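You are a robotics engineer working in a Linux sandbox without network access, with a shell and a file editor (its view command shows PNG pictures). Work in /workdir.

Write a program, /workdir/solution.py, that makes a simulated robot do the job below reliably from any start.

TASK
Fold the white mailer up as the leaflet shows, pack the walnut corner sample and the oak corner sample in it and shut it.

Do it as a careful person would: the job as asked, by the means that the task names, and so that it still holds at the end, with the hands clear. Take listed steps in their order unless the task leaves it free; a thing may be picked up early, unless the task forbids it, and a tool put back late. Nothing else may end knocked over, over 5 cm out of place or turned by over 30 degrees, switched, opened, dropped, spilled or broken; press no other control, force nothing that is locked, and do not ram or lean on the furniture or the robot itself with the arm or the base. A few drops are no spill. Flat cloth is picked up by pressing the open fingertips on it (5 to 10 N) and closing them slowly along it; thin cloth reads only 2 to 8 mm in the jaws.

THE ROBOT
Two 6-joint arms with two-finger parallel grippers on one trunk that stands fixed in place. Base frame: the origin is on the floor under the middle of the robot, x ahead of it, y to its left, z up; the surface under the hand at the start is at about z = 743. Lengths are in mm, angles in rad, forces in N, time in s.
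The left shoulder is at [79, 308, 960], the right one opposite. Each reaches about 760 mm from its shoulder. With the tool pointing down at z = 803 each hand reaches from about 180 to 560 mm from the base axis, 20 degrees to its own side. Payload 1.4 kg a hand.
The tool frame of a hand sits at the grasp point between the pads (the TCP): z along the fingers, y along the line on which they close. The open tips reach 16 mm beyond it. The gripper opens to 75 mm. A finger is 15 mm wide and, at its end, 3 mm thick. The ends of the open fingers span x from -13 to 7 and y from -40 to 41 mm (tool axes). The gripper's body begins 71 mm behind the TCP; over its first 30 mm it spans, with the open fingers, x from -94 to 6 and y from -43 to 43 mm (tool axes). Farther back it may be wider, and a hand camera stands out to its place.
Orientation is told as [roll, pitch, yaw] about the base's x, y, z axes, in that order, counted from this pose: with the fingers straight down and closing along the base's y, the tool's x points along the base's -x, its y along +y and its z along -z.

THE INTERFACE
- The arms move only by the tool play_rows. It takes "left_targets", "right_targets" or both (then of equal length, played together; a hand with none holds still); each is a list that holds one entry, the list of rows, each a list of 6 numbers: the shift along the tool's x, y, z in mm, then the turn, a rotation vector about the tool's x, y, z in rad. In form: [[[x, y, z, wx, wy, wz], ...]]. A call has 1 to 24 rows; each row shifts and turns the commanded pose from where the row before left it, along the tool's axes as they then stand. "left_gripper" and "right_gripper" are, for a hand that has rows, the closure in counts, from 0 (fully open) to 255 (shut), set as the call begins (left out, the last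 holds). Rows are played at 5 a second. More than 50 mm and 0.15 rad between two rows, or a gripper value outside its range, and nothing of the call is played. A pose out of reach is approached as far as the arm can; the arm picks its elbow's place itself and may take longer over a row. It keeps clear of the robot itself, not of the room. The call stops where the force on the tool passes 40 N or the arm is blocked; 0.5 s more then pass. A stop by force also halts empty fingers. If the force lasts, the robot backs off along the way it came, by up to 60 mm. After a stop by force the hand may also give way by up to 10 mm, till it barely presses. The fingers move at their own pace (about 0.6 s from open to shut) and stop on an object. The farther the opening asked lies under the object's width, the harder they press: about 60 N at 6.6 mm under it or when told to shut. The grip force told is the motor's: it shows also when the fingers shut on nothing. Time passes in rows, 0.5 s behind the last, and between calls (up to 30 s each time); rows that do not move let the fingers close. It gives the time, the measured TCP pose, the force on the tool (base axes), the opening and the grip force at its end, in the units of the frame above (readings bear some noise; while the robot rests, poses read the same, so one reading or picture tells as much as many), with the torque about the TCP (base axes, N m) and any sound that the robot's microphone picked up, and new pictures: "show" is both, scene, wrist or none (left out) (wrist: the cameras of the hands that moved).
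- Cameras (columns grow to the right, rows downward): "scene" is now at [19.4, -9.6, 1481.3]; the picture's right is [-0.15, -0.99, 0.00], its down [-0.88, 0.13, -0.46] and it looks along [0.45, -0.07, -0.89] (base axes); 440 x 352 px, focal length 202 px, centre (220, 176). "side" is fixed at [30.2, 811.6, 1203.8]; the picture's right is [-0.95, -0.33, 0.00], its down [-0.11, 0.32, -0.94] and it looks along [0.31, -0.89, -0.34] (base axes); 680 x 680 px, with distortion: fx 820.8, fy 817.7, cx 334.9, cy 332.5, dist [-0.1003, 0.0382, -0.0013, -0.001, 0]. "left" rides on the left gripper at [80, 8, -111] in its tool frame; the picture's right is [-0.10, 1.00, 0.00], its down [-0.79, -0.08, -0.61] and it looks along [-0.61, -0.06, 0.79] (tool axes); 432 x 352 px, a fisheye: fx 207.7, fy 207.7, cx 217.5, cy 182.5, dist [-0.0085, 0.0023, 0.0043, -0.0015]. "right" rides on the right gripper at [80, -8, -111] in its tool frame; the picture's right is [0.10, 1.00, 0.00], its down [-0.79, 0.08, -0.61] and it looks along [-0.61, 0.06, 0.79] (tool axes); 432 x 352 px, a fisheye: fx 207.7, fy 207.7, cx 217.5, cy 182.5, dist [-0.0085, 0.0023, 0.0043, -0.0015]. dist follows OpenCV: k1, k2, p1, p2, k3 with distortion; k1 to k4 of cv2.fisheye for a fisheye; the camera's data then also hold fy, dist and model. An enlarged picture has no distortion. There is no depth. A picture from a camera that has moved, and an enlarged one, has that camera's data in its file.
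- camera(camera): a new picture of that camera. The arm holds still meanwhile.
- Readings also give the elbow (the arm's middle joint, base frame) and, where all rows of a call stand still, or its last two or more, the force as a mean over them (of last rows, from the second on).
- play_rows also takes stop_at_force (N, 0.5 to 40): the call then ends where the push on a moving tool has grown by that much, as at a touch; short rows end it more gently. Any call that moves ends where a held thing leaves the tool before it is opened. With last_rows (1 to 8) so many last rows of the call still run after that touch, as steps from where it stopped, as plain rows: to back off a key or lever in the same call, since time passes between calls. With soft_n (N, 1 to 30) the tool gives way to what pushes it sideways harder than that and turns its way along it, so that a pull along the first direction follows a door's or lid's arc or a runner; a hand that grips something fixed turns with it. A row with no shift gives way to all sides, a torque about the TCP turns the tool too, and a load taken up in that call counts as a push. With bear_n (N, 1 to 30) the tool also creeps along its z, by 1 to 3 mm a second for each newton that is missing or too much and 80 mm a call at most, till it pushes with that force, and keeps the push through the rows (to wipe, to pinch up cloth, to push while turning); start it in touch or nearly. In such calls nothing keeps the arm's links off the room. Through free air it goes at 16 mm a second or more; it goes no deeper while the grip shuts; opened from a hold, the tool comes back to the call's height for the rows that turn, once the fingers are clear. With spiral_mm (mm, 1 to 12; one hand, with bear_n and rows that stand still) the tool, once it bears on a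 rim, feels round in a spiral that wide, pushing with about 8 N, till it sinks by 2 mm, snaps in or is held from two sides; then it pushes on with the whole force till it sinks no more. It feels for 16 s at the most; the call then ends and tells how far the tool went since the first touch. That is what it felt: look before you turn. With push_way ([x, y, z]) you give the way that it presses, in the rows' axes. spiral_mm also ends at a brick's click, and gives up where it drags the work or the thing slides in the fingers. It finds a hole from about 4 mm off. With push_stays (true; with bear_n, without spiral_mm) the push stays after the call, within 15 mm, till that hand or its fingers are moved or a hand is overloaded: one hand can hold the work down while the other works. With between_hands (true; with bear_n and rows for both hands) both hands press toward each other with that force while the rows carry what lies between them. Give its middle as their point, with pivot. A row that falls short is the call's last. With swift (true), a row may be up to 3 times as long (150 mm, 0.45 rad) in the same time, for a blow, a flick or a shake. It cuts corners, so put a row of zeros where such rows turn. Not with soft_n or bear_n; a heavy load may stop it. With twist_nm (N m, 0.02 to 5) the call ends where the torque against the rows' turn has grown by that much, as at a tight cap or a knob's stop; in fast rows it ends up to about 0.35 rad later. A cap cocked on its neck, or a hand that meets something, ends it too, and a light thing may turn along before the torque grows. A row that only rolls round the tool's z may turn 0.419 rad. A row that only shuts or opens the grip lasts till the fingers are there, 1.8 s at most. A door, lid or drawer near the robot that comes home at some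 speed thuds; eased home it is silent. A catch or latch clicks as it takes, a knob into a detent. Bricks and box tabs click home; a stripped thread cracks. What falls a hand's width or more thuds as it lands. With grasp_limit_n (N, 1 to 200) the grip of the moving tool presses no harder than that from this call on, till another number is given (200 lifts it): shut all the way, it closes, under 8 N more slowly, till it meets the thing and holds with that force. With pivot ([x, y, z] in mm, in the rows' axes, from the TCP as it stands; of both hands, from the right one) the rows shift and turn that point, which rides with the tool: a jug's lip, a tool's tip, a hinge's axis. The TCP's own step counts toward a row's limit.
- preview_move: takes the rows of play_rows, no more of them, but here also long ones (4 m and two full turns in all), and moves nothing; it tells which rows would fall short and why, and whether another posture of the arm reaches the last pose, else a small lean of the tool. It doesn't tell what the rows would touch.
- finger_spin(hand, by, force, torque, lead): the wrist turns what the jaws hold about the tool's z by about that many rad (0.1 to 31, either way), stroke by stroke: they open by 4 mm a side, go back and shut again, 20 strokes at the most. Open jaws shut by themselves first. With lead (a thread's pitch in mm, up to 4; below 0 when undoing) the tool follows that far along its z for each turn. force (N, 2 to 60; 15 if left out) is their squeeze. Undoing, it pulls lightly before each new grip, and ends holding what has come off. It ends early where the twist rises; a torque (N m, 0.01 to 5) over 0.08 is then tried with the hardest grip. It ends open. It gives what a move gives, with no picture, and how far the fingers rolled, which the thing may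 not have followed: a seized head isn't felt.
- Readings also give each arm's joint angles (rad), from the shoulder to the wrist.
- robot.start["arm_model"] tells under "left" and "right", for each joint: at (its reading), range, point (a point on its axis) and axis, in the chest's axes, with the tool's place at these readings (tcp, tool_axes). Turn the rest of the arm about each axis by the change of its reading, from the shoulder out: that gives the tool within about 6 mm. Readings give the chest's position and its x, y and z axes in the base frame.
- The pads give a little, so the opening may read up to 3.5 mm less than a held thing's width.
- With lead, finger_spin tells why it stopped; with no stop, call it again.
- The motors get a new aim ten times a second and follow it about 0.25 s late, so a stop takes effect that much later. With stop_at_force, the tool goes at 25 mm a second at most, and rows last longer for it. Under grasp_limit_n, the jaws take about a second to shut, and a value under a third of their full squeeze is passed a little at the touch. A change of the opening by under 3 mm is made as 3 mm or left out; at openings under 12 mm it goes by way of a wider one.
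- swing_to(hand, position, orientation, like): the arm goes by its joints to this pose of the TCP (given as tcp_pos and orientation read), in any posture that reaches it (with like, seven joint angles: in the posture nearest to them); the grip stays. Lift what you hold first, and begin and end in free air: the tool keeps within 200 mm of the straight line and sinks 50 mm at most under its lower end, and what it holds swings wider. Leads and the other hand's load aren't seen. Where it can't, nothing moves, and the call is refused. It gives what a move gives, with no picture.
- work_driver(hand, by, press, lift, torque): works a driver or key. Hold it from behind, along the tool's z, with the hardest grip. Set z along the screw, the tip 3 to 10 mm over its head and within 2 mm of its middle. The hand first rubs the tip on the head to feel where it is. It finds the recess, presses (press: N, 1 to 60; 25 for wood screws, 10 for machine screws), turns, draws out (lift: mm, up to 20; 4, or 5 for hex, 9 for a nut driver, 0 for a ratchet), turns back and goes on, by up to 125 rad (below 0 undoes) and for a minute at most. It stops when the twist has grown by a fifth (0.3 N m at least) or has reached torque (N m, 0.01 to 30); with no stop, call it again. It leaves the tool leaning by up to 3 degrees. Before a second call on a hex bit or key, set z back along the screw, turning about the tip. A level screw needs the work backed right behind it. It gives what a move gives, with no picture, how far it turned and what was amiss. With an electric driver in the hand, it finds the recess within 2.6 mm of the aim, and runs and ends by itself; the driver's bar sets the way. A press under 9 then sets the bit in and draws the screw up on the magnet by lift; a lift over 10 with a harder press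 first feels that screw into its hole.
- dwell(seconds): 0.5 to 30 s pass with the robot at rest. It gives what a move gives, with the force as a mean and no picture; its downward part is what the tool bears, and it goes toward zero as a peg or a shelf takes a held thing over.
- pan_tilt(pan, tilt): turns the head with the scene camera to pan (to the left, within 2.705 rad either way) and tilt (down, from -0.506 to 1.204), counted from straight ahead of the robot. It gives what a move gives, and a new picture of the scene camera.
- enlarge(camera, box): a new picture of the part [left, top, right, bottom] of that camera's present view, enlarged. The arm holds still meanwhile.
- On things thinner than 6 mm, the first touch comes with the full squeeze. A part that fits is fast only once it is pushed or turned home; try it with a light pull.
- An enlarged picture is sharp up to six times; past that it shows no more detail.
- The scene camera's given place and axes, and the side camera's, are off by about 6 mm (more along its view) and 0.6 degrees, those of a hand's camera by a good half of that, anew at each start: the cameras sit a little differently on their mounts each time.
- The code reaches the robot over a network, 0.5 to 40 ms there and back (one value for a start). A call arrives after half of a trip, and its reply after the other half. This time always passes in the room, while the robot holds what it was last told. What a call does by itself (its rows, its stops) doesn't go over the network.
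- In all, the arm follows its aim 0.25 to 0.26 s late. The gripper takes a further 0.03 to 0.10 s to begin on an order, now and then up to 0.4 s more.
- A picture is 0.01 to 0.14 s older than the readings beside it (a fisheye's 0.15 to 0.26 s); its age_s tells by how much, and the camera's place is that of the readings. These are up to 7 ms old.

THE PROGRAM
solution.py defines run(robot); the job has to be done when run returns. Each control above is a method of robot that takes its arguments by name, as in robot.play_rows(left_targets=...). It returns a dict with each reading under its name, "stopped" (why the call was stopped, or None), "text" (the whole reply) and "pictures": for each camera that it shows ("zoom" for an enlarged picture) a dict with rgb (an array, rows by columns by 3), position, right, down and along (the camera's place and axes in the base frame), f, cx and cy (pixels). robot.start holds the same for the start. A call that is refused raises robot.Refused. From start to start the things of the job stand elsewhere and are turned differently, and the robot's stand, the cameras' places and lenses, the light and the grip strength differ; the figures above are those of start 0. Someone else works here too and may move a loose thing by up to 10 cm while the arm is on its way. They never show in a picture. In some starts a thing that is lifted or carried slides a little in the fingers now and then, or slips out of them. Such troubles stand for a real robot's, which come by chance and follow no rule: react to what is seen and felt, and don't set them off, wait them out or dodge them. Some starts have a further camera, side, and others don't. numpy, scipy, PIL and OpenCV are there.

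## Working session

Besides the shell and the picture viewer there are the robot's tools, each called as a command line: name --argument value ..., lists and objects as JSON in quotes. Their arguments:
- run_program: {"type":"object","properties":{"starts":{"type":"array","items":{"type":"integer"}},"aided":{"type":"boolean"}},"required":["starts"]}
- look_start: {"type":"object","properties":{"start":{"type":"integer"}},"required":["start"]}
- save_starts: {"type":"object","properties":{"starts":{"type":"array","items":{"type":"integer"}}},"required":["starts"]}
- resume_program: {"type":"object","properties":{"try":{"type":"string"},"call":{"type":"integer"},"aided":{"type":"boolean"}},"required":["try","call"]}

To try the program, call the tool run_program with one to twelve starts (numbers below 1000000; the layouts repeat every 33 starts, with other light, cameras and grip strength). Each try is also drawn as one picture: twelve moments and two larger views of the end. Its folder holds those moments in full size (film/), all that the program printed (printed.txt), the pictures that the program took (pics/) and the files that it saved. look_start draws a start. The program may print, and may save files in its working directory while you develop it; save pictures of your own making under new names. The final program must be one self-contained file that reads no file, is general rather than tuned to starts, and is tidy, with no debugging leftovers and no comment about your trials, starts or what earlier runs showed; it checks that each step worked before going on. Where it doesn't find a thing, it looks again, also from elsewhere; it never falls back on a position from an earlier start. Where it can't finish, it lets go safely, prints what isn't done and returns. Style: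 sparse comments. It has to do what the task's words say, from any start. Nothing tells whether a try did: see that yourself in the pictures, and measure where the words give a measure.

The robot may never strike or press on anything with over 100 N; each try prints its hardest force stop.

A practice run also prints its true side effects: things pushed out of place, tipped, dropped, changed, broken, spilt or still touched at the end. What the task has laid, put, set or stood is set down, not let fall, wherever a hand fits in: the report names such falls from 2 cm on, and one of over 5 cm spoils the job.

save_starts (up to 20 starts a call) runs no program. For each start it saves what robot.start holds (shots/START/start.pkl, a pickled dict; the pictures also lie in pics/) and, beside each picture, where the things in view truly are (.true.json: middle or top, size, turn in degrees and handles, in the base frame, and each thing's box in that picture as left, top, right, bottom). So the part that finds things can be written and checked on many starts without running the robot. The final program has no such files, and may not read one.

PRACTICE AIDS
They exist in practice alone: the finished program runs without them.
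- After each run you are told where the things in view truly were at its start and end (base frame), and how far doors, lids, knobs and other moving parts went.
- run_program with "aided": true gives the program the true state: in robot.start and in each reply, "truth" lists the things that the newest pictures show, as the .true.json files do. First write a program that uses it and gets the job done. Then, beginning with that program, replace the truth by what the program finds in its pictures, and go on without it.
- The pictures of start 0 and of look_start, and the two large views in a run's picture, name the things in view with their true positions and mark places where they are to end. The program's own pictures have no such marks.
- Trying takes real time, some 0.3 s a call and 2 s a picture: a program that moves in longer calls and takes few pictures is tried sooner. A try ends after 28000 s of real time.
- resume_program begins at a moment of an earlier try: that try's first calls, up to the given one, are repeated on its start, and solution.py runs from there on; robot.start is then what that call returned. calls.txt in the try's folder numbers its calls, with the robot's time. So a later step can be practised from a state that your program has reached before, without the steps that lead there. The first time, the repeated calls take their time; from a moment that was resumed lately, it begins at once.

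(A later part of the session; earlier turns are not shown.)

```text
truly, at the start (base frame, mm): white mailer middle [345.0, -38.0, 750.0], turned -95.0 degrees; walnut corner sample middle [519.0, 238.0, 758.0], turned -71.0 degrees; white mailer inside top [349.0, -38.0, 751.0], turned -95.0 degrees; oak corner sample middle [381.0, -440.0, 758.0], turned -103.0 degrees; white mailer right outer wall middle [333.0, -177.0, 750.0], turned to 0.0 degrees (shut 90.0, open 0.0); white mailer right front ear middle [237.0, -164.0, 750.0], turned to -0.0 degrees (shut 90.0, open 0.0); white mailer right wall top middle [330.0, -212.0, 750.0], turned to -0.0 degrees (shut 90.0, open 0.0); white mailer right inner wall middle [327.0, -246.0, 750.0], turned to -0.0 degrees (shut 90.0, open 0.0); white mailer right back ear middle [430.0, -181.0, 750.0], turned to 0.0 degrees (shut 90.0, open 0.0); white mailer front wall middle [248.0, -29.0, 750.0], turned to 0.0 degrees (shut 90.0, open 0.0); shirt mount middle [443.0, 605.0, 747.0], turned -98.0 degrees; packing work board middle [451.0, -148.0, 744.0], turned -95.0 degrees; white mailer back wall middle [443.0, -47.0, 750.0], turned to 0.0 degrees (shut 90.0, open 0.0); white mailer left inner wall middle [363.0, 170.0, 750.0], turned to -0.0 degrees (shut 90.0, open 0.0); white mailer right lid wing middle [530.0, -175.0, 750.0], turned to 0.0 degrees (shut 90.0, open 0.0); white mailer left wall top middle [360.0, 136.0, 750.0], turned to -0.0 degrees (shut 90.0, open 0.0)
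truly, at the end (base frame, mm): white mailer middle [388.0, 4.0, 750.0], turned -90.0 degrees; walnut corner sample middle [391.0, -16.0, 761.0], turned 90.0 degrees; white mailer inside top [392.0, 3.0, 751.0], turned -90.0 degrees; oak corner sample middle [394.0, 23.0, 761.0], turned -90.0 degrees; shirt mount middle [443.0, 605.0, 747.0], turned -98.0 degrees; mailer leaflet middle [592.0, -466.0, 881.0], turned -95.0 degrees; white mailer left wall top middle [388.0, 109.0, 813.0], turned to 92.7 degrees (shut 90.0, open 0.0); white mailer left front ear middle [352.0, 109.0, 780.0], turned to 89.6 degrees (shut 90.0, open 0.0); white mailer left outer wall middle [388.0, 112.0, 781.0], turned to 89.6 degrees (shut 90.0, open 0.0); white mailer left inner wall middle [388.0, 105.0, 781.0], turned to 86.7 degrees (shut 90.0, open 0.0); white mailer left lid wing middle [389.0, 101.0, 787.0], turned to 89.1 degrees (shut 90.0, open 0.0); white mailer left back ear middle [425.0, 109.0, 780.0], turned to 89.6 degrees (shut 90.0, open 0.0); white mailer right wall top middle [388.0, -102.0, 813.0], turned to 92.2 degrees (shut 90.0, open 0.0); white mailer right outer wall middle [388.0, -105.0, 781.0], turned to 89.6 degrees (shut 90.0, open 0.0)
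truly, parts that move: white mailer right outer wall turns from 90 (shut) to 0 (open) degrees: 0 at the start, -0.1 to 90.4 on the way, 89.6 at the end; white mailer right front ear turns from 90 (shut) to 0 (open) degrees: -0 at the start, -7.2 to 158.6 on the way, 89.6 at the end; white mailer right wall top turns from 90 (shut) to 0 (open) degrees: -0 at the start, -0 to 99.6 on the way, 92.2 at the end; white mailer right inner wall turns from 90 (shut) to 0 (open) degrees: -0 at the start, -0.1 to 112.5 on the way, 87.1 at the end; white mailer right back ear turns from 90 (shut) to 0 (open) degrees: 0 at the start, -7.9 to 166 on the way, 89.6 at the end; white mailer front wall turns from 90 (shut) to 0 (open) degrees: 0 at the start, 0 to 138.3 on the way, 89.3 at the end; white mailer back wall turns from 90 (shut) to 0 (open) degrees: 0 at the start, 0 to 91.5 on the way, 90.6 at the end; white mailer left inner wall turns from 90 (shut) to 0 (open) degrees: -0 at the start, -0 to 115.1 on the way, 86.7 at the end
The mailer is folded up and shut, with both samples in it.

start 113: the program ran to its end; ended at 1332 s after 840 calls; force stops 0; side effects: none; picture: runs/147_start113/film.png
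truly, at the start (base frame, mm): white mailer middle [509.0, -100.0, 746.0], turned 137.0 degrees; walnut corner sample middle [743.0, 106.0, 755.0], turned -171.0 degrees; white mailer inside top [507.0, -103.0, 748.0], turned 137.0 degrees; oak corner sample middle [358.0, -462.0, 755.0], turned 102.0 degrees; white mailer lid middle [376.0, -241.0, 746.0], turned to 0.0 degrees (shut 90.0, open 0.0); white mailer right lid wing middle [287.0, -159.0, 746.0], turned to 0.0 degrees (shut 90.0, open 0.0); white mailer right inner wall middle [357.0, 44.0, 746.0], turned to -0.0 degrees (shut 90.0, open 0.0); white mailer tuck flap middle [312.0, -308.0, 746.0], turned to -0.0 degrees (shut 90.0, open 0.0); white mailer right wall top middle [382.0, 20.0, 746.0], turned to -0.0 degrees (shut 90.0, open 0.0); white mailer back wall middle [442.0, -171.0, 746.0], turned to -0.0 degrees (shut 90.0, open 0.0); white mailer right back ear middle [345.0, -77.0, 746.0], turned to 0.0 degrees (shut 90.0, open 0.0); white mailer right outer wall middle [408.0, -3.0, 746.0], turned to 0.0 degrees (shut 90.0, open 0.0); packing work board middle [481.0, -242.0, 740.0], turned -101.0 degrees; white mailer left lid wing middle [462.0, -325.0, 746.0], turned to 0.0 degrees (shut 90.0, open 0.0); white mailer right front ear middle [478.0, 63.0, 746.0], turned to -0.0 degrees (shut 90.0, open 0.0); white mailer left back ear middle [541.0, -263.0, 746.0], turned to 0.0 degrees (shut 90.0, open 0.0)
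truly, at the end (base frame, mm): white mailer middle [404.0, -3.0, 746.0], turned -93.0 degrees; walnut corner sample middle [409.0, 18.0, 758.0], turned -93.0 degrees; white mailer inside top [408.0, -3.0, 748.0], turned -93.0 degrees; oak corner sample middle [411.0, -26.0, 758.0], turned 87.0 degrees; white mailer left wall top middle [409.0, 102.0, 809.0], turned to 92.7 degrees (shut 90.0, open 0.0); white mailer left front ear middle [372.0, 104.0, 777.0], turned to 89.6 degrees (shut 90.0, open 0.0); white mailer left outer wall middle [409.0, 106.0, 778.0], turned to 89.6 degrees (shut 90.0, open 0.0); white mailer left lid wing middle [409.0, 95.0, 783.0], turned to 89.1 degrees (shut 90.0, open 0.0); white mailer left inner wall middle [409.0, 99.0, 778.0], turned to 86.7 degrees (shut 90.0, open 0.0); mailer leaflet middle [588.0, -574.0, 878.0], turned -101.0 degrees; white mailer left back ear middle [445.0, 101.0, 776.0], turned to 89.6 degrees (shut 90.0, open 0.0); shirt mount middle [561.0, 552.0, 744.0], turned -103.0 degrees; white mailer front wall middle [337.0, 0.0, 778.0], turned to 89.2 degrees (shut 90.0, open 0.0); white mailer tuck flap middle [340.0, 0.0, 777.0], turned to 88.1 degrees (shut 90.0, open 0.0)
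truly, parts that move: white mailer lid turns from 90 (shut) to 0 (open) degrees: 0 at the start, -5.6 to 91.5 on the way, 91.5 at the end; white mailer right lid wing turns from 90 (shut) to 0 (open) degrees: 0 at the start, 0 to 172 on the way, 90.9 at the end; white mailer right inner wall turns from 90 (shut) to 0 (open) degrees: -0 at the start, -0 to 113.2 on the way, 86.7 at the end; white mailer tuck flap turns from 90 (shut) to 0 (open) degrees: -0 at the start, -0 to 126.1 on the way, 88.1 at the end; white mailer right wall top turns from 90 (shut) to 0 (open) degrees: -0 at the start, -0.1 to 98.9 on the way, 92.6 at the end; white mailer back wall turns from 90 (shut) to 0 (open) degrees: -0 at the start, -0 to 91.6 on the way, 90.6 at the end; white mailer right back ear turns from 90 (shut) to 0 (open) degrees: 0 at the start, -11.3 to 163.9 on the way, 89.6 at the end; white mailer right outer wall turns from 90 (shut) to 0 (open) degrees: 0 at the start, -0.1 to 90.5 on the way, 89.6 at the end
The mailer is folded up and shut, with both samples in it.

start 114: the program ran to its end; ended at 1907 s after 1115 calls; force stops 1, the hardest at 40 N; side effects: none; picture: runs/147_start114/film.png
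truly, at the start (base frame, mm): white mailer middle [369.0, 23.0, 752.0], turned -88.0 degrees; walnut corner sample middle [553.0, 374.0, 760.0], turned -133.0 degrees; white mailer inside top [373.0, 23.0, 753.0], turned -88.0 degrees; oak corner sample middle [460.0, -357.0, 760.0], turned 8.0 degrees; white mailer left front ear middle [267.0, 154.0, 752.0], turned to -0.0 degrees (shut 90.0, open 0.0); white mailer left outer wall middle [363.0, 163.0, 752.0], turned to 0.0 degrees (shut 90.0, open 0.0); white mailer left wall top middle [362.0, 198.0, 752.0], turned to -0.0 degrees (shut 90.0, open 0.0); white mailer left inner wall middle [360.0, 232.0, 752.0], turned to -0.0 degrees (shut 90.0, open 0.0); white mailer front wall middle [271.0, 19.0, 752.0], turned to 0.0 degrees (shut 90.0, open 0.0); white mailer left back ear middle [460.0, 162.0, 752.0], turned to 0.0 degrees (shut 90.0, open 0.0); white mailer right front ear middle [278.0, -116.0, 752.0], turned to -0.0 degrees (shut 90.0, open 0.0); white mailer right wall top middle [376.0, -152.0, 752.0], turned to -0.0 degrees (shut 90.0, open 0.0); white mailer right outer wall middle [375.0, -117.0, 752.0], turned to 0.0 degrees (shut 90.0, open 0.0); white mailer right inner wall middle [377.0, -186.0, 752.0], turned to -0.0 degrees (shut 90.0, open 0.0); white mailer back wall middle [467.0, 27.0, 752.0], turned to 0.0 degrees (shut 90.0, open 0.0); white mailer right back ear middle [471.0, -108.0, 752.0], turned to 0.0 degrees (shut 90.0, open 0.0)
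truly, at the end (base frame, mm): white mailer middle [414.0, 27.0, 752.0], turned -92.0 degrees; walnut corner sample middle [400.0, 30.0, 763.0], turned 6.0 degrees; white mailer inside top [418.0, 26.0, 753.0], turned -92.0 degrees; oak corner sample middle [436.0, -10.0, 763.0], turned -6.0 degrees; shirt mount middle [381.0, 673.0, 749.0], turned -87.0 degrees; white mailer left lid wing middle [416.0, 124.0, 837.0], turned to 89.1 degrees (shut 90.0, open 0.0); white mailer left wall top middle [418.0, 132.0, 815.0], turned to 93.4 degrees (shut 90.0, open 0.0); white mailer left front ear middle [381.0, 133.0, 783.0], turned to 89.6 degrees (shut 90.0, open 0.0); white mailer right lid wing middle [409.0, -70.0, 837.0], turned to 91.0 degrees (shut 90.0, open 0.0); white mailer right wall top middle [410.0, -79.0, 815.0], turned to 91.6 degrees (shut 90.0, open 0.0); white mailer right front ear middle [373.0, -77.0, 783.0], turned to 89.6 degrees (shut 90.0, open 0.0); white mailer left outer wall middle [418.0, 135.0, 784.0], turned to 89.6 degrees (shut 90.0, open 0.0); white mailer left inner wall middle [418.0, 128.0, 783.0], turned to 85.9 degrees (shut 90.0, open 0.0); white mailer right outer wall middle [410.0, -82.0, 784.0], turned to 89.6 degrees (shut 90.0, open 0.0); white mailer right inner wall middle [410.0, -75.0, 784.0], turned to 87.8 degrees (shut 90.0, open 0.0); mailer leaflet middle [669.0, -370.0, 883.0], turned -88.0 degrees
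truly, parts that move: white mailer left front ear turns from 90 (shut) to 0 (open) degrees: -0 at the start, -6.5 to 111.2 on the way, 89.6 at the end; white mailer left outer wall turns from 90 (shut) to 0 (open) degrees: 0 at the start, -0.1 to 90.5 on the way, 89.6 at the end; white mailer left wall top turns from 90 (shut) to 0 (open) degrees: -0 at the start, -0.4 to 98.3 on the way, 93.4 at the end; white mailer left inner wall turns from 90 (shut) to 0 (open) degrees: -0 at the start, -0 to 118.1 on the way, 85.9 at the end; white mailer front wall turns from 90 (shut) to 0 (open) degrees: 0 at the start, 0 to 138 on the way, 89.2 at the end; white mailer left back ear turns from 90 (shut) to 0 (open) degrees: 0 at the start, -6.8 to 130.7 on the way, 89.6 at the end; white mailer right front ear turns from 90 (shut) to 0 (open) degrees: -0 at the start, -6.5 to 160.5 on the way, 89.6 at the end; white mailer right wall top turns from 90 (shut) to 0 (open) degrees: -0 at the start, -0.1 to 99.2 on the way, 91.6 at the end
Stopped: could not shut the lid. Not done: shutting the mailer

start 115: the program ran to its end; ended at 1215 s after 740 calls; force stops 0; side effects: none; picture: runs/147_start115/film.png
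truly, at the start (base frame, mm): white mailer middle [332.0, 10.0, 753.0], turned -74.0 degrees; walnut corner sample middle [512.0, 373.0, 761.0], turned 2.0 degrees; white mailer inside top [336.0, 11.0, 754.0], turned -74.0 degrees; oak corner sample middle [510.0, -295.0, 761.0], turned 146.0 degrees; white mailer left outer wall middle [293.0, 144.0, 753.0], turned to 0.0 degrees (shut 90.0, open 0.0); white mailer left wall top middle [284.0, 178.0, 753.0], turned to -0.0 degrees (shut 90.0, open 0.0); white mailer left back ear middle [388.0, 166.0, 753.0], turned to 0.0 degrees (shut 90.0, open 0.0); white mailer left inner wall middle [274.0, 211.0, 753.0], turned to -0.0 degrees (shut 90.0, open 0.0); white mailer left front ear middle [202.0, 113.0, 753.0], turned to -0.0 degrees (shut 90.0, open 0.0); white mailer back wall middle [426.0, 37.0, 753.0], turned to 0.0 degrees (shut 90.0, open 0.0); white mailer front wall middle [238.0, -17.0, 753.0], turned to 0.0 degrees (shut 90.0, open 0.0); white mailer left lid wing middle [487.0, 180.0, 753.0], turned to 0.0 degrees (shut 90.0, open 0.0); white mailer lid middle [519.0, 63.0, 753.0], turned to -0.0 degrees (shut 90.0, open 0.0); packing work board middle [470.0, -55.0, 747.0], turned -74.0 degrees; white mailer right outer wall middle [371.0, -125.0, 753.0], turned to 0.0 degrees (shut 90.0, open 0.0); white mailer right back ear middle [462.0, -93.0, 753.0], turned to 0.0 degrees (shut 90.0, open 0.0)
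truly, at the end (base frame, mm): white mailer middle [413.0, 49.0, 753.0], turned -85.0 degrees; walnut corner sample middle [420.0, 26.0, 764.0], turned 8.0 degrees; white mailer inside top [417.0, 49.0, 754.0], turned -85.0 degrees; oak corner sample middle [417.0, 69.0, 764.0], turned -174.0 degrees; shirt mount middle [196.0, 695.0, 750.0], turned -78.0 degrees; white mailer left wall top middle [404.0, 154.0, 816.0], turned to 92.2 degrees (shut 90.0, open 0.0); white mailer left front ear middle [367.0, 150.0, 783.0], turned to 89.6 degrees (shut 90.0, open 0.0); white mailer left outer wall middle [404.0, 157.0, 784.0], turned to 89.6 degrees (shut 90.0, open 0.0); white mailer left inner wall middle [404.0, 150.0, 784.0], turned to 87.2 degrees (shut 90.0, open 0.0); white mailer left lid wing middle [404.0, 146.0, 790.0], turned to 89.1 degrees (shut 90.0, open 0.0); white mailer left back ear middle [440.0, 156.0, 782.0], turned to 89.6 degrees (shut 90.0, open 0.0)
truly, parts that move: white mailer left outer wall turns from 90 (shut) to 0 (open) degrees: 0 at the start, -0.1 to 90.5 on the way, 89.6 at the end; white mailer left wall top turns from 90 (shut) to 0 (open) degrees: -0 at the start, -0 to 98.2 on the way, 92.2 at the end; white mailer left back ear turns from 90 (shut) to 0 (open) degrees: 0 at the start, -10.2 to 135.1 on the way, 89.6 at the end; white mailer left inner wall turns from 90 (shut) to 0 (open) degrees: -0 at the start, -0 to 117.9 on the way, 87.2 at the end; white mailer left front ear turns from 90 (shut) to 0 (open) degrees: -0 at the start, -7 to 114.2 on the way, 89.6 at the end; white mailer back wall turns from 90 (shut) to 0 (open) degrees: 0 at the start, 0 to 91.7 on the way, 91.1 at the end; white mailer front wall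 turns from 90 (shut) to 0 (open) degrees: 0 at the start, 0 to 138.2 on the way, 89.2 at the end; white mailer left lid wing turns from 90 (shut) to 0 (open) degrees: 0 at the start, -12.3 to 172 on the way, 89.1 at the end
The mailer is folded up and shut, with both samples in it.

start 117: the program ran to its end; ended at 1170 s after 694 calls; force stops 0; side effects: none; picture: runs/147_start117/film.png
truly, at the start (base frame, mm): white mailer middle [309.0, -37.0, 759.0], turned -85.0 degrees; walnut corner sample middle [477.0, 228.0, 768.0], turned -160.0 degrees; white mailer inside top [313.0, -37.0, 761.0], turned -85.0 degrees; oak corner sample middle [371.0, -387.0, 768.0], turned -81.0 degrees; white mailer right outer wall middle [321.0, -176.0, 759.0], turned to 0.0 degrees (shut 90.0, open 0.0); white mailer right wall top middle [324.0, -211.0, 759.0], turned to -0.0 degrees (shut 90.0, open 0.0); white mailer right front ear middle [224.0, -179.0, 759.0], turned to -0.0 degrees (shut 90.0, open 0.0); white mailer right inner wall middle [327.0, -245.0, 759.0], turned to -0.0 degrees (shut 90.0, open 0.0); white mailer right back ear middle [417.0, -163.0, 759.0], turned to 0.0 degrees (shut 90.0, open 0.0); white mailer front wall middle [212.0, -45.0, 759.0], turned to 0.0 degrees (shut 90.0, open 0.0); packing work board middle [432.0, -127.0, 753.0], turned -85.0 degrees; white mailer back wall middle [407.0, -29.0, 759.0], turned to 0.0 degrees (shut 90.0, open 0.0); shirt mount middle [314.0, 668.0, 757.0], turned -89.0 degrees; white mailer left inner wall middle [292.0, 171.0, 759.0], turned to -0.0 degrees (shut 90.0, open 0.0); white mailer right lid wing middle [515.0, -141.0, 759.0], turned to 0.0 degrees (shut 90.0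, open 0.0); white mailer lid middle [503.0, -21.0, 759.0], turned to -0.0 degrees (shut 90.0, open 0.0)
truly, at the end (base frame, mm): white mailer middle [388.0, -9.0, 759.0], turned -94.0 degrees; walnut corner sample middle [393.0, 16.0, 771.0], turned 173.0 degrees; white mailer inside top [392.0, -9.0, 761.0], turned -94.0 degrees; oak corner sample middle [386.0, -29.0, 771.0], turned -4.0 degrees; shirt mount middle [314.0, 668.0, 757.0], turned -89.0 degrees; white mailer left wall top middle [395.0, 96.0, 822.0], turned to 92.6 degrees (shut 90.0, open 0.0); white mailer left front ear middle [358.0, 98.0, 790.0], turned to 89.6 degrees (shut 90.0, open 0.0); white mailer left outer wall middle [395.0, 99.0, 791.0], turned to 89.6 degrees (shut 90.0, open 0.0); mailer leaflet middle [626.0, -417.0, 891.0], turned -85.0 degrees; white mailer left inner wall middle [395.0, 92.0, 791.0], turned to 86.7 degrees (shut 90.0, open 0.0); white mailer left lid wing middle [395.0, 88.0, 796.0], turned to 89.1 degrees (shut 90.0, open 0.0); white mailer right wall top middle [382.0, -114.0, 822.0], turned to 91.9 degrees (shut 90.0, open 0.0); white mailer right front ear middle [345.0, -111.0, 790.0], turned to 89.6 degrees (shut 90.0, open 0.0); white mailer left back ear middle [431.0, 94.0, 789.0], turned to 89.6 degrees (shut 90.0, open 0.0); white mailer right outer wall middle [381.0, -117.0, 791.0], turned to 89.6 degrees (shut 90.0, open 0.0); white mailer right inner wall middle [382.0, -110.0, 791.0], turned to 87.5 degrees (shut 90.0, open 0.0)
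truly, parts that move: white mailer right outer wall turns from 90 (shut) to 0 (open) degrees: 0 at the start, -0.1 to 90.5 on the way, 89.6 at the end; white mailer right wall top turns from 90 (shut) to 0 (open) degrees: -0 at the start, -0 to 99.4 on the way, 91.9 at the end; white mailer right front ear turns from 90 (shut) to 0 (open) degrees: -0 at the start, -8.5 to 150.2 on the way, 89.6 at the end; white mailer right inner wall turns from 90 (shut) to 0 (open) degrees: -0 at the start, -0.2 to 113.9 on the way, 87.5 at the end; white mailer right back ear turns from 90 (shut) to 0 (open) degrees: 0 at the start, -9.2 to 167.4 on the way, 89.6 at the end; white mailer front wall turns from 90 (shut) to 0 (open) degrees: 0 at the start, 0 to 138.9 on the way, 89.2 at the end; white mailer back wall turns from 90 (shut) to 0 (open) degrees: 0 at the start, 0 to 91.2 on the way, 90.6 at the end; white mailer left inner wall turns from 90 (shut) to 0 (open) degrees: -0 at the start, -0 to 113.9 on the way, 86.7 at the end
The mailer is folded up and shut, with both samples in it.

start 120: the program ran to its end; ended at 1174 s after 683 calls; force stops 0; side effects: none; picture: runs/147_start120/film.png
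truly, at the start (base frame, mm): white mailer middle [437.0, 242.0, 758.0], turned -49.0 degrees; walnut corner sample middle [477.0, 590.0, 766.0], turned 65.0 degrees; white mailer inside top [440.0, 245.0, 759.0], turned -49.0 degrees; oak corner sample middle [615.0, -68.0, 766.0], turned -18.0 degrees; white mailer left inner wall middle [299.0, 399.0, 758.0], turned to -0.0 degrees (shut 90.0, open 0.0); white mailer left wall top middle [322.0, 373.0, 758.0], turned to -0.0 degrees (shut 90.0, open 0.0); shirt mount middle [-1.0, 686.0, 755.0], turned -53.0 degrees; white mailer left outer wall middle [344.0, 347.0, 758.0], turned to 0.0 degrees (shut 90.0, open 0.0); white mailer left front ear middle [275.0, 280.0, 758.0], turned to -0.0 degrees (shut 90.0, open 0.0); white mailer left back ear middle [421.0, 407.0, 758.0], turned to 0.0 degrees (shut 90.0, open 0.0); white mailer left lid wing middle [505.0, 462.0, 758.0], turned to 0.0 degrees (shut 90.0, open 0.0)
truly, at the end (base frame, mm): white mailer middle [403.0, 180.0, 758.0], turned -78.0 degrees; walnut corner sample middle [408.0, 155.0, 769.0], turned 14.0 degrees; white mailer inside top [407.0, 181.0, 759.0], turned -78.0 degrees; oak corner sample middle [395.0, 198.0, 769.0], turned -166.0 degrees; white mailer left wall top middle [382.0, 283.0, 820.0], turned to 92.6 degrees (shut 90.0, open 0.0); white mailer left front ear middle [346.0, 275.0, 788.0], turned to 89.6 degrees (shut 90.0, open 0.0); white mailer left outer wall middle [381.0, 286.0, 789.0], turned to 89.6 degrees (shut 90.0, open 0.0); white mailer left inner wall middle [382.0, 279.0, 789.0], turned to 86.8 degrees (shut 90.0, open 0.0); white mailer left lid wing middle [383.0, 274.0, 795.0], turned to 90.4 degrees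 (shut 90.0, open 0.0); white mailer left back ear middle [417.0, 290.0, 787.0], turned to 89.6 degrees (shut 90.0, open 0.0); shirt mount middle [-1.0, 686.0, 755.0], turned -53.0 degrees; white mailer lid middle [404.0, 180.0, 818.0], turned to 91.2 degrees (shut 90.0, open 0.0); white mailer front wall middle [338.0, 166.0, 789.0], turned to 89.3 degrees (shut 90.0, open 0.0); white mailer tuck flap middle [341.0, 167.0, 788.0], turned to 88.4 degrees (shut 90.0, open 0.0); shirt chart middle [261.0, 950.0, 880.0], turned -53.0 degrees
truly, parts that move: white mailer left inner wall turns from 90 (shut) to 0 (open) degrees: -0 at the start, -0 to 113.5 on the way, 86.8 at the end; white mailer left wall top turns from 90 (shut) to 0 (open) degrees: -0 at the start, -0 to 98.4 on the way, 92.6 at the end; white mailer left outer wall turns from 90 (shut) to 0 (open) degrees: 0 at the start, -0.1 to 90.5 on the way, 89.6 at the end; white mailer left front ear turns from 90 (shut) to 0 (open) degrees: -0 at the start, -6.8 to 122.9 on the way, 89.6 at the end; white mailer left back ear turns from 90 (shut) to 0 (open) degrees: 0 at the start, -8.8 to 133.7 on the way, 89.6 at the end; white mailer left lid wing turns from 90 (shut) to 0 (open) degrees: 0 at the start, -10.9 to 172 on the way, 90.4 at the end; white mailer back wall turns from 90 (shut) to 0 (open) degrees: -0 at the start, -0 to 91.2 on the way, 90.8 at the end; white mailer front wall turns from 90 (shut) to 0 (open) degrees: 0 at the start, 0 to 138.1 on the way, 89.3 at the end
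The mailer is folded up and shut, with both samples in it.

start 122: the program ran to its end; ended at 489 s after 309 calls; force stops 3, the hardest at 40 N; side effects: none; picture: runs/147_start122/film.png
truly, at the start (base frame, mm): white mailer middle [437.0, -105.0, 747.0], turned 16.0 degrees; walnut corner sample middle [615.0, 252.0, 756.0], turned -164.0 degrees; white mailer inside top [436.0, -101.0, 749.0], turned 16.0 degrees; oak corner sample middle [455.0, -456.0, 756.0], turned -176.0 degrees; shirt mount middle [370.0, 592.0, 745.0], turned -91.0 degrees; white mailer tuck flap middle [360.0, 172.0, 747.0], turned to -0.0 degrees (shut 90.0, open 0.0); white mailer left front ear middle [333.0, -235.0, 747.0], turned to -0.0 degrees (shut 90.0, open 0.0); white mailer lid middle [385.0, 82.0, 747.0], turned to 0.0 degrees (shut 90.0, open 0.0); white mailer left inner wall middle [235.0, -161.0, 747.0], turned to -0.0 degrees (shut 90.0, open 0.0); mailer leaflet middle [632.0, -459.0, 879.0], turned -88.0 degrees; white mailer left wall top middle [268.0, -152.0, 747.0], turned to -0.0 degrees (shut 90.0, open 0.0); white mailer right lid wing middle [500.0, 116.0, 747.0], turned to 0.0 degrees (shut 90.0, open 0.0); white mailer left lid wing middle [268.0, 51.0, 747.0], turned to 0.0 degrees (shut 90.0, open 0.0)
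truly, at the end (base frame, mm): white mailer middle [432.0, -5.0, 747.0], turned -29.0 degrees; walnut corner sample middle [302.0, -477.0, 756.0], turned -180.0 degrees; white mailer inside top [434.0, -1.0, 749.0], turned -29.0 degrees; oak corner sample middle [455.0, -456.0, 756.0], turned -176.0 degrees; white mailer left lid wing middle [422.0, 225.0, 747.0], turned to 0.0 degrees (shut 90.0, open 0.0); shirt mount middle [370.0, 592.0, 745.0], turned -91.0 degrees; white mailer left back ear middle [362.0, 146.0, 747.0], turned to 0.0 degrees (shut 90.0, open 0.0); white mailer left inner wall middle [249.0, 97.0, 747.0], turned to 0.1 degrees (shut 90.0, open 0.0); white mailer left wall top middle [279.0, 81.0, 747.0], turned to -0.1 degrees (shut 90.0, open 0.0); white mailer left outer wall middle [310.0, 64.0, 747.0], turned to 0.0 degrees (shut 90.0, open 0.0); white mailer tuck flap middle [572.0, 246.0, 747.0], turned to 0.0 degrees (shut 90.0, open 0.0); white mailer lid middle [527.0, 165.0, 747.0], turned to -0.0 degrees (shut 90.0, open 0.0); mailer leaflet middle [632.0, -459.0, 879.0], turned -88.0 degrees; white mailer back wall middle [480.0, 81.0, 747.0], turned to -0.0 degrees (shut 90.0, open 0.0)
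truly, parts that move: white mailer tuck flap turns from 90 (shut) to 0 (open) degrees: -0 at the start, -0 to -0 on the way, 0 at the end; white mailer left front ear turns from 90 (shut) to 0 (open) degrees: -0 at the start, -0 to -0 on the way, 0 at the end; white mailer lid turns from 90 (shut) to 0 (open) degrees: 0 at the start, 0 to 0 on the way, -0 at the end; white mailer left inner wall turns from 90 (shut) to 0 (open) degrees: -0 at the start, -0 to 0.2 on the way, 0.1 at the end; white mailer left wall top turns from 90 (shut) to 0 (open) degrees: -0 at the start, -0.2 to -0 on the way, -0.1 at the end; white mailer right lid wing turns from 90 (shut) to 0 (open) degrees: 0 at the start, 0 to 0 on the way, 0 at the end; white mailer left lid wing turns from 90 (shut) to 0 (open) degrees: 0 at the start, 0 to 0 on the way, 0 at the end; white mailer left outer wall turns from 90 (shut) to 0 (open) degrees: 0 at the start, 0 to 0 on the way, 0 at the end
Stopped: could not slide the mailer within reach. Not done: finding the mailer and the samples and bringing them within reach; folding the mailer up; packing the samples; shutting the mailer

start 124: the program ran to its end; ended at 1287 s after 768 calls; force stops 0; side effects: none; picture: runs/147_start124/film.png
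truly, at the start (base frame, mm): white mailer middle [354.0, 100.0, 743.0], turned -76.0 degrees; walnut corner sample middle [562.0, 389.0, 752.0], turned 82.0 degrees; white mailer inside top [357.0, 101.0, 745.0], turned -76.0 degrees; oak corner sample middle [475.0, -172.0, 752.0], turned 80.0 degrees; shirt mount middle [175.0, 707.0, 741.0], turned -75.0 degrees; white mailer left inner wall middle [303.0, 303.0, 743.0], turned to -0.0 degrees (shut 90.0, open 0.0); white mailer left wall top middle [312.0, 269.0, 743.0], turned to -0.0 degrees (shut 90.0, open 0.0); white mailer left outer wall middle [320.0, 236.0, 743.0], turned to 0.0 degrees (shut 90.0, open 0.0); white mailer left front ear middle [227.0, 207.0, 743.0], turned to -0.0 degrees (shut 90.0, open 0.0); white mailer left back ear middle [415.0, 254.0, 743.0], turned to 0.0 degrees (shut 90.0, open 0.0); white mailer right inner wall middle [404.0, -103.0, 743.0], turned to -0.0 degrees (shut 90.0, open 0.0); mailer leaflet middle [726.0, -225.0, 874.0], turned -76.0 degrees; white mailer right wall top middle [396.0, -70.0, 743.0], turned to -0.0 degrees (shut 90.0, open 0.0)
truly, at the end (base frame, mm): white mailer middle [418.0, 109.0, 743.0], turned -77.0 degrees; walnut corner sample middle [424.0, 86.0, 755.0], turned 14.0 degrees; white mailer inside top [422.0, 110.0, 745.0], turned -77.0 degrees; oak corner sample middle [418.0, 130.0, 755.0], turned -167.0 degrees; shirt mount middle [175.0, 707.0, 741.0], turned -75.0 degrees; white mailer left wall top middle [394.0, 211.0, 806.0], turned to 92.7 degrees (shut 90.0, open 0.0); white mailer left front ear middle [358.0, 203.0, 774.0], turned to 89.6 degrees (shut 90.0, open 0.0); white mailer left outer wall middle [394.0,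 215.0, 775.0], turned to 89.6 degrees (shut 90.0, open 0.0); white mailer left inner wall middle [395.0, 208.0, 775.0], turned to 86.7 degrees (shut 90.0, open 0.0); white mailer left lid wing middle [397.0, 203.0, 780.0], turned to 91.8 degrees (shut 90.0, open 0.0); white mailer left back ear middle [430.0, 219.0, 773.0], turned to 89.6 degrees (shut 90.0, open 0.0)
truly, parts that move: white mailer left inner wall turns from 90 (shut) to 0 (open) degrees: -0 at the start, -0 to 116.2 on the way, 86.7 at the end; white mailer left wall top turns from 90 (shut) to 0 (open) degrees: -0 at the start, -0 to 98.8 on the way, 92.7 at the end; white mailer left outer wall turns from 90 (shut) to 0 (open) degrees: 0 at the start, -0.1 to 90.5 on the way, 89.6 at the end; white mailer left front ear turns from 90 (shut) to 0 (open) degrees: -0 at the start, -7.3 to 110.2 on the way, 89.6 at the end; white mailer left back ear turns from 90 (shut) to 0 (open) degrees: 0 at the start, -9.9 to 133.2 on the way, 89.6 at the end; white mailer right inner wall turns from 90 (shut) to 0 (open) degrees: -0 at the start, -0 to 112.8 on the way, 86.8 at the end; white mailer right wall top turns from 90 (shut) to 0 (open) degrees: -0 at the start, -0 to 98.9 on the way, 92.5 at the end; white mailer right front ear turns from 90 (shut) to 0 (open) degrees: -0 at the start, -7.3 to 167 on the way, 89.6 at the end
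The mailer is folded up and shut, with both samples in it.

start 126: the program ran to its end; ended at 1238 s after 729 calls; force stops 0; side effects: none; picture: runs/147_start126/film.png
truly, at the start (base frame, mm): white mailer middle [356.0, -41.0, 757.0], turned -90.0 degrees; walnut corner sample middle [670.0, 195.0, 765.0], turned -69.0 degrees; white mailer inside top [360.0, -41.0, 758.0], turned -90.0 degrees; oak corner sample middle [292.0, -321.0, 765.0], turned 17.0 degrees; white mailer right front ear middle [260.0, -176.0, 757.0], turned to -0.0 degrees (shut 90.0, open 0.0); white mailer right outer wall middle [356.0, -181.0, 757.0], turned to 0.0 degrees (shut 90.0, open 0.0); white mailer right wall top middle [357.0, -216.0, 757.0], turned to -0.0 degrees (shut 90.0, open 0.0); white mailer front wall middle [258.0, -41.0, 757.0], turned to 0.0 degrees (shut 90.0, open 0.0); white mailer right inner wall middle [357.0, -250.0, 757.0], turned to -0.0 degrees (shut 90.0, open 0.0); packing work board middle [408.0, -158.0, 751.0], turned -101.0 degrees; white mailer right back ear middle [453.0, -175.0, 757.0], turned to 0.0 degrees (shut 90.0, open 0.0); white mailer back wall middle [454.0, -40.0, 757.0], turned to -0.0 degrees (shut 90.0, open 0.0); white mailer left front ear middle [258.0, 94.0, 757.0], turned to -0.0 degrees (shut 90.0, open 0.0); white mailer left outer wall middle [355.0, 99.0, 757.0], turned to 0.0 degrees (shut 90.0, open 0.0); white mailer right lid wing middle [552.0, -160.0, 757.0], turned to 0.0 degrees (shut 90.0, open 0.0); white mailer lid middle [550.0, -40.0, 757.0], turned to 0.0 degrees (shut 90.0, open 0.0)
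truly, at the end (base frame, mm): white mailer middle [374.0, -89.0, 757.0], turned -99.0 degrees; walnut corner sample middle [375.0, -70.0, 768.0], turned 169.0 degrees; white mailer inside top [378.0, -90.0, 758.0], turned -99.0 degrees; oak corner sample middle [370.0, -112.0, 768.0], turned -10.0 degrees; mailer leaflet middle [525.0, -488.0, 888.0], turned -102.0 degrees; white mailer right wall top middle [357.0, -193.0, 820.0], turned to 92.7 degrees (shut 90.0, open 0.0); white mailer right front ear middle [321.0, -187.0, 787.0], turned to 89.6 degrees (shut 90.0, open 0.0); white mailer right outer wall middle [357.0, -197.0, 788.0], turned to 89.6 degrees (shut 90.0, open 0.0); white mailer right inner wall middle [358.0, -190.0, 788.0], turned to 86.6 degrees (shut 90.0, open 0.0); white mailer right lid wing middle [359.0, -185.0, 794.0], turned to 90.1 degrees (shut 90.0, open 0.0); white mailer right back ear middle [393.0, -199.0, 787.0], turned to 89.6 degrees (shut 90.0, open 0.0); shirt mount middle [485.0, 628.0, 754.0], turned -103.0 degrees; packing work board middle [408.0, -158.0, 751.0], turned -101.0 degrees; white mailer lid middle [375.0, -90.0, 817.0], turned to 91.5 degrees (shut 90.0, open 0.0); white mailer front wall middle [308.0, -79.0, 788.0], turned to 89.2 degrees (shut 90.0, open 0.0); white mailer tuck flap middle [311.0, -79.0, 787.0], turned to 88.1 degrees (shut 90.0, open 0.0)
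truly, parts that move: white mailer right front ear turns from 90 (shut) to 0 (open) degrees: -0 at the start, -6.5 to 156.3 on the way, 89.6 at the end; white mailer right outer wall turns from 90 (shut) to 0 (open) degrees: 0 at the start, -0.1 to 90.5 on the way, 89.6 at the end; white mailer right wall top turns from 90 (shut) to 0 (open) degrees: -0 at the start, -0 to 99.3 on the way, 92.7 at the end; white mailer front wall turns from 90 (shut) to 0 (open) degrees: 0 at the start, 0 to 138 on the way, 89.2 at the end; white mailer right inner wall turns from 90 (shut) to 0 (open) degrees: -0 at the start, -0 to 113.3 on the way, 86.6 at the end; white mailer right back ear turns from 90 (shut) to 0 (open) degrees: 0 at the start, -6.8 to 165.9 on the way, 89.6 at the end; white mailer back wall turns from 90 (shut) to 0 (open) degrees: -0 at the start, -0 to 91.2 on the way, 90.6 at the end; white mailer left front ear turns from 90 (shut) to 0 (open) degrees: -0 at the start, -6.5 to 114.4 on the way, 89.6 at the end
The mailer is folded up and shut, with both samples in it.
```

View /workdir/runs/147_start114/film.png

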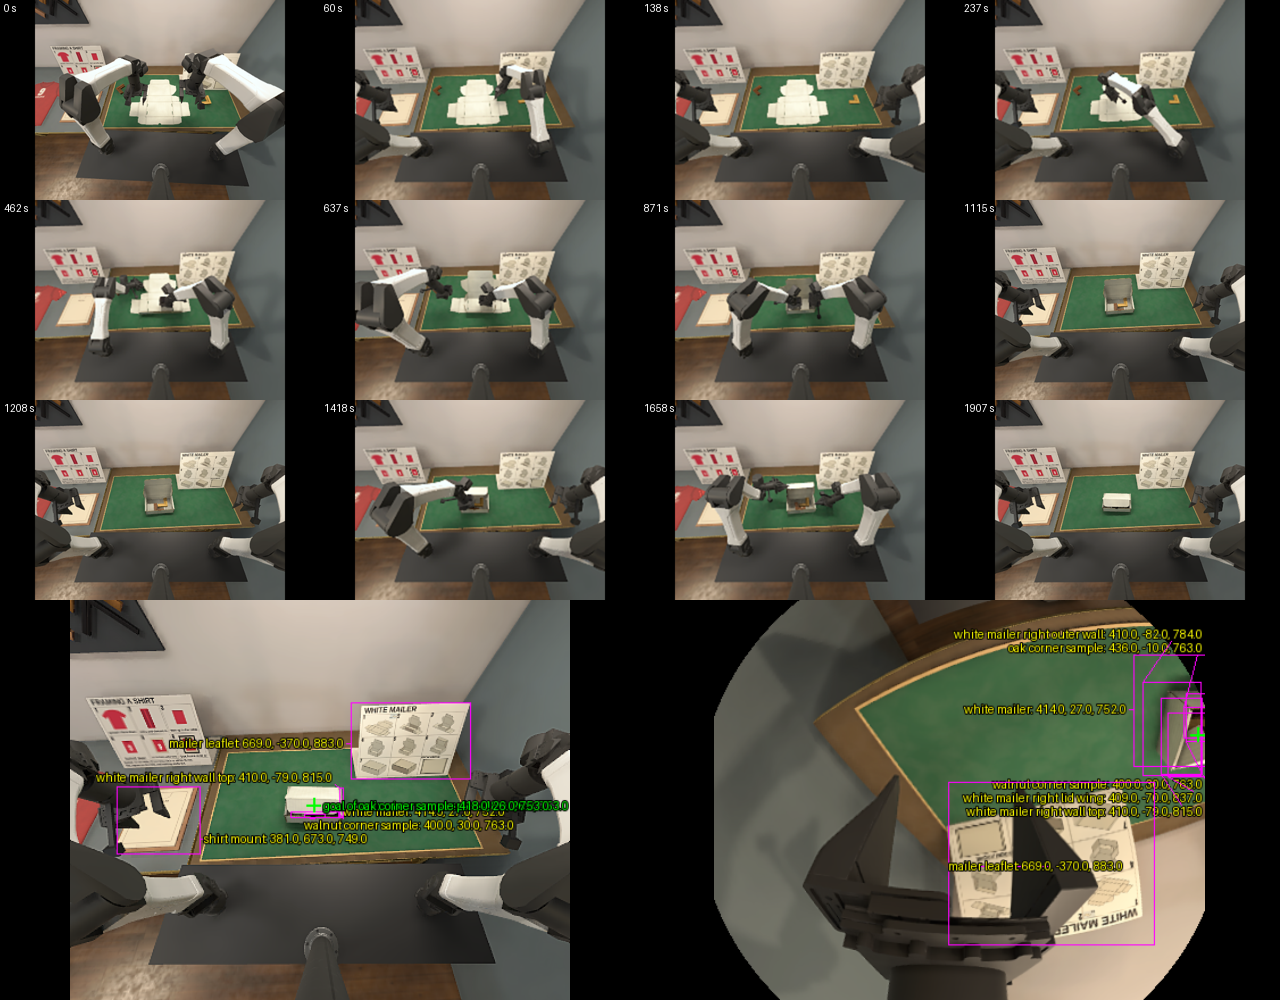

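View /workdir/runs/147_start122/film.png

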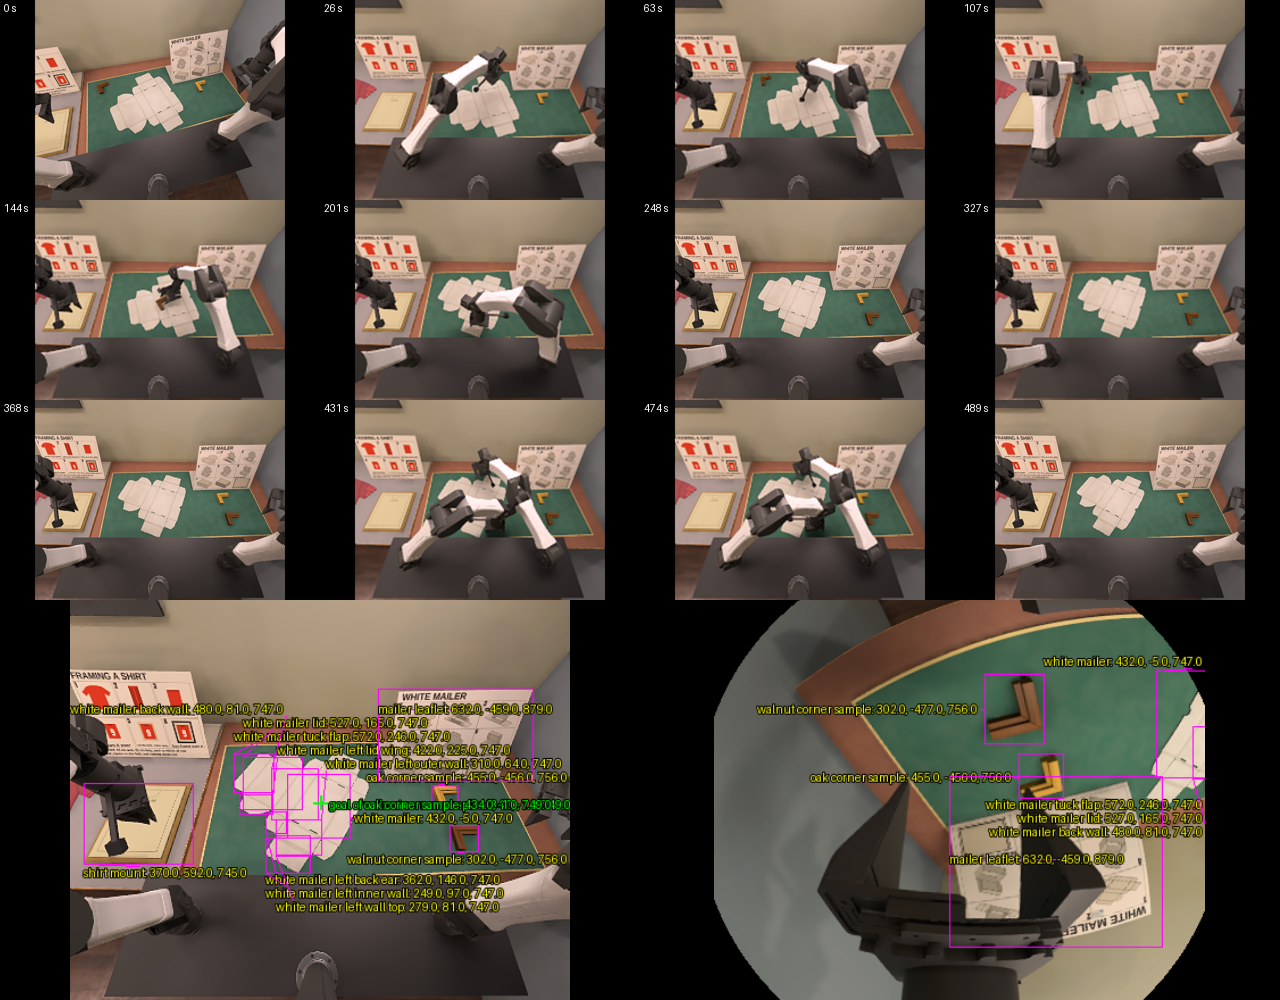

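```bash
cd /workdir && cp solution.py final_147.py && cat runs/147_start114/printed.txt runs/147_start122/printed.txt; wc -l src/*; ls runs/147_start114; ls runs/147_start114/pics | wc -l
```

```text
Stopped: could not shut the lid. Not done: shutting the mailer
Stopped: could not slide the mailer within reach. Not done: finding the mailer and the samples and bringing them within reach; folding the mailer up; packing the samples; shutting the mailer
   121 src/a_kin.py
    41 src/b_cam.py
    99 src/c_box.py
   172 src/d_see.py
   130 src/d_shape.py
   398 src/e_arm.py
   293 src/f_cell.py
   479 src/g_fold.py
   322 src/h_carry.py
   297 src/i_job.py
  2352 total
calls.txt
film
film.png
pics
printed.txt
solution.py
454
```

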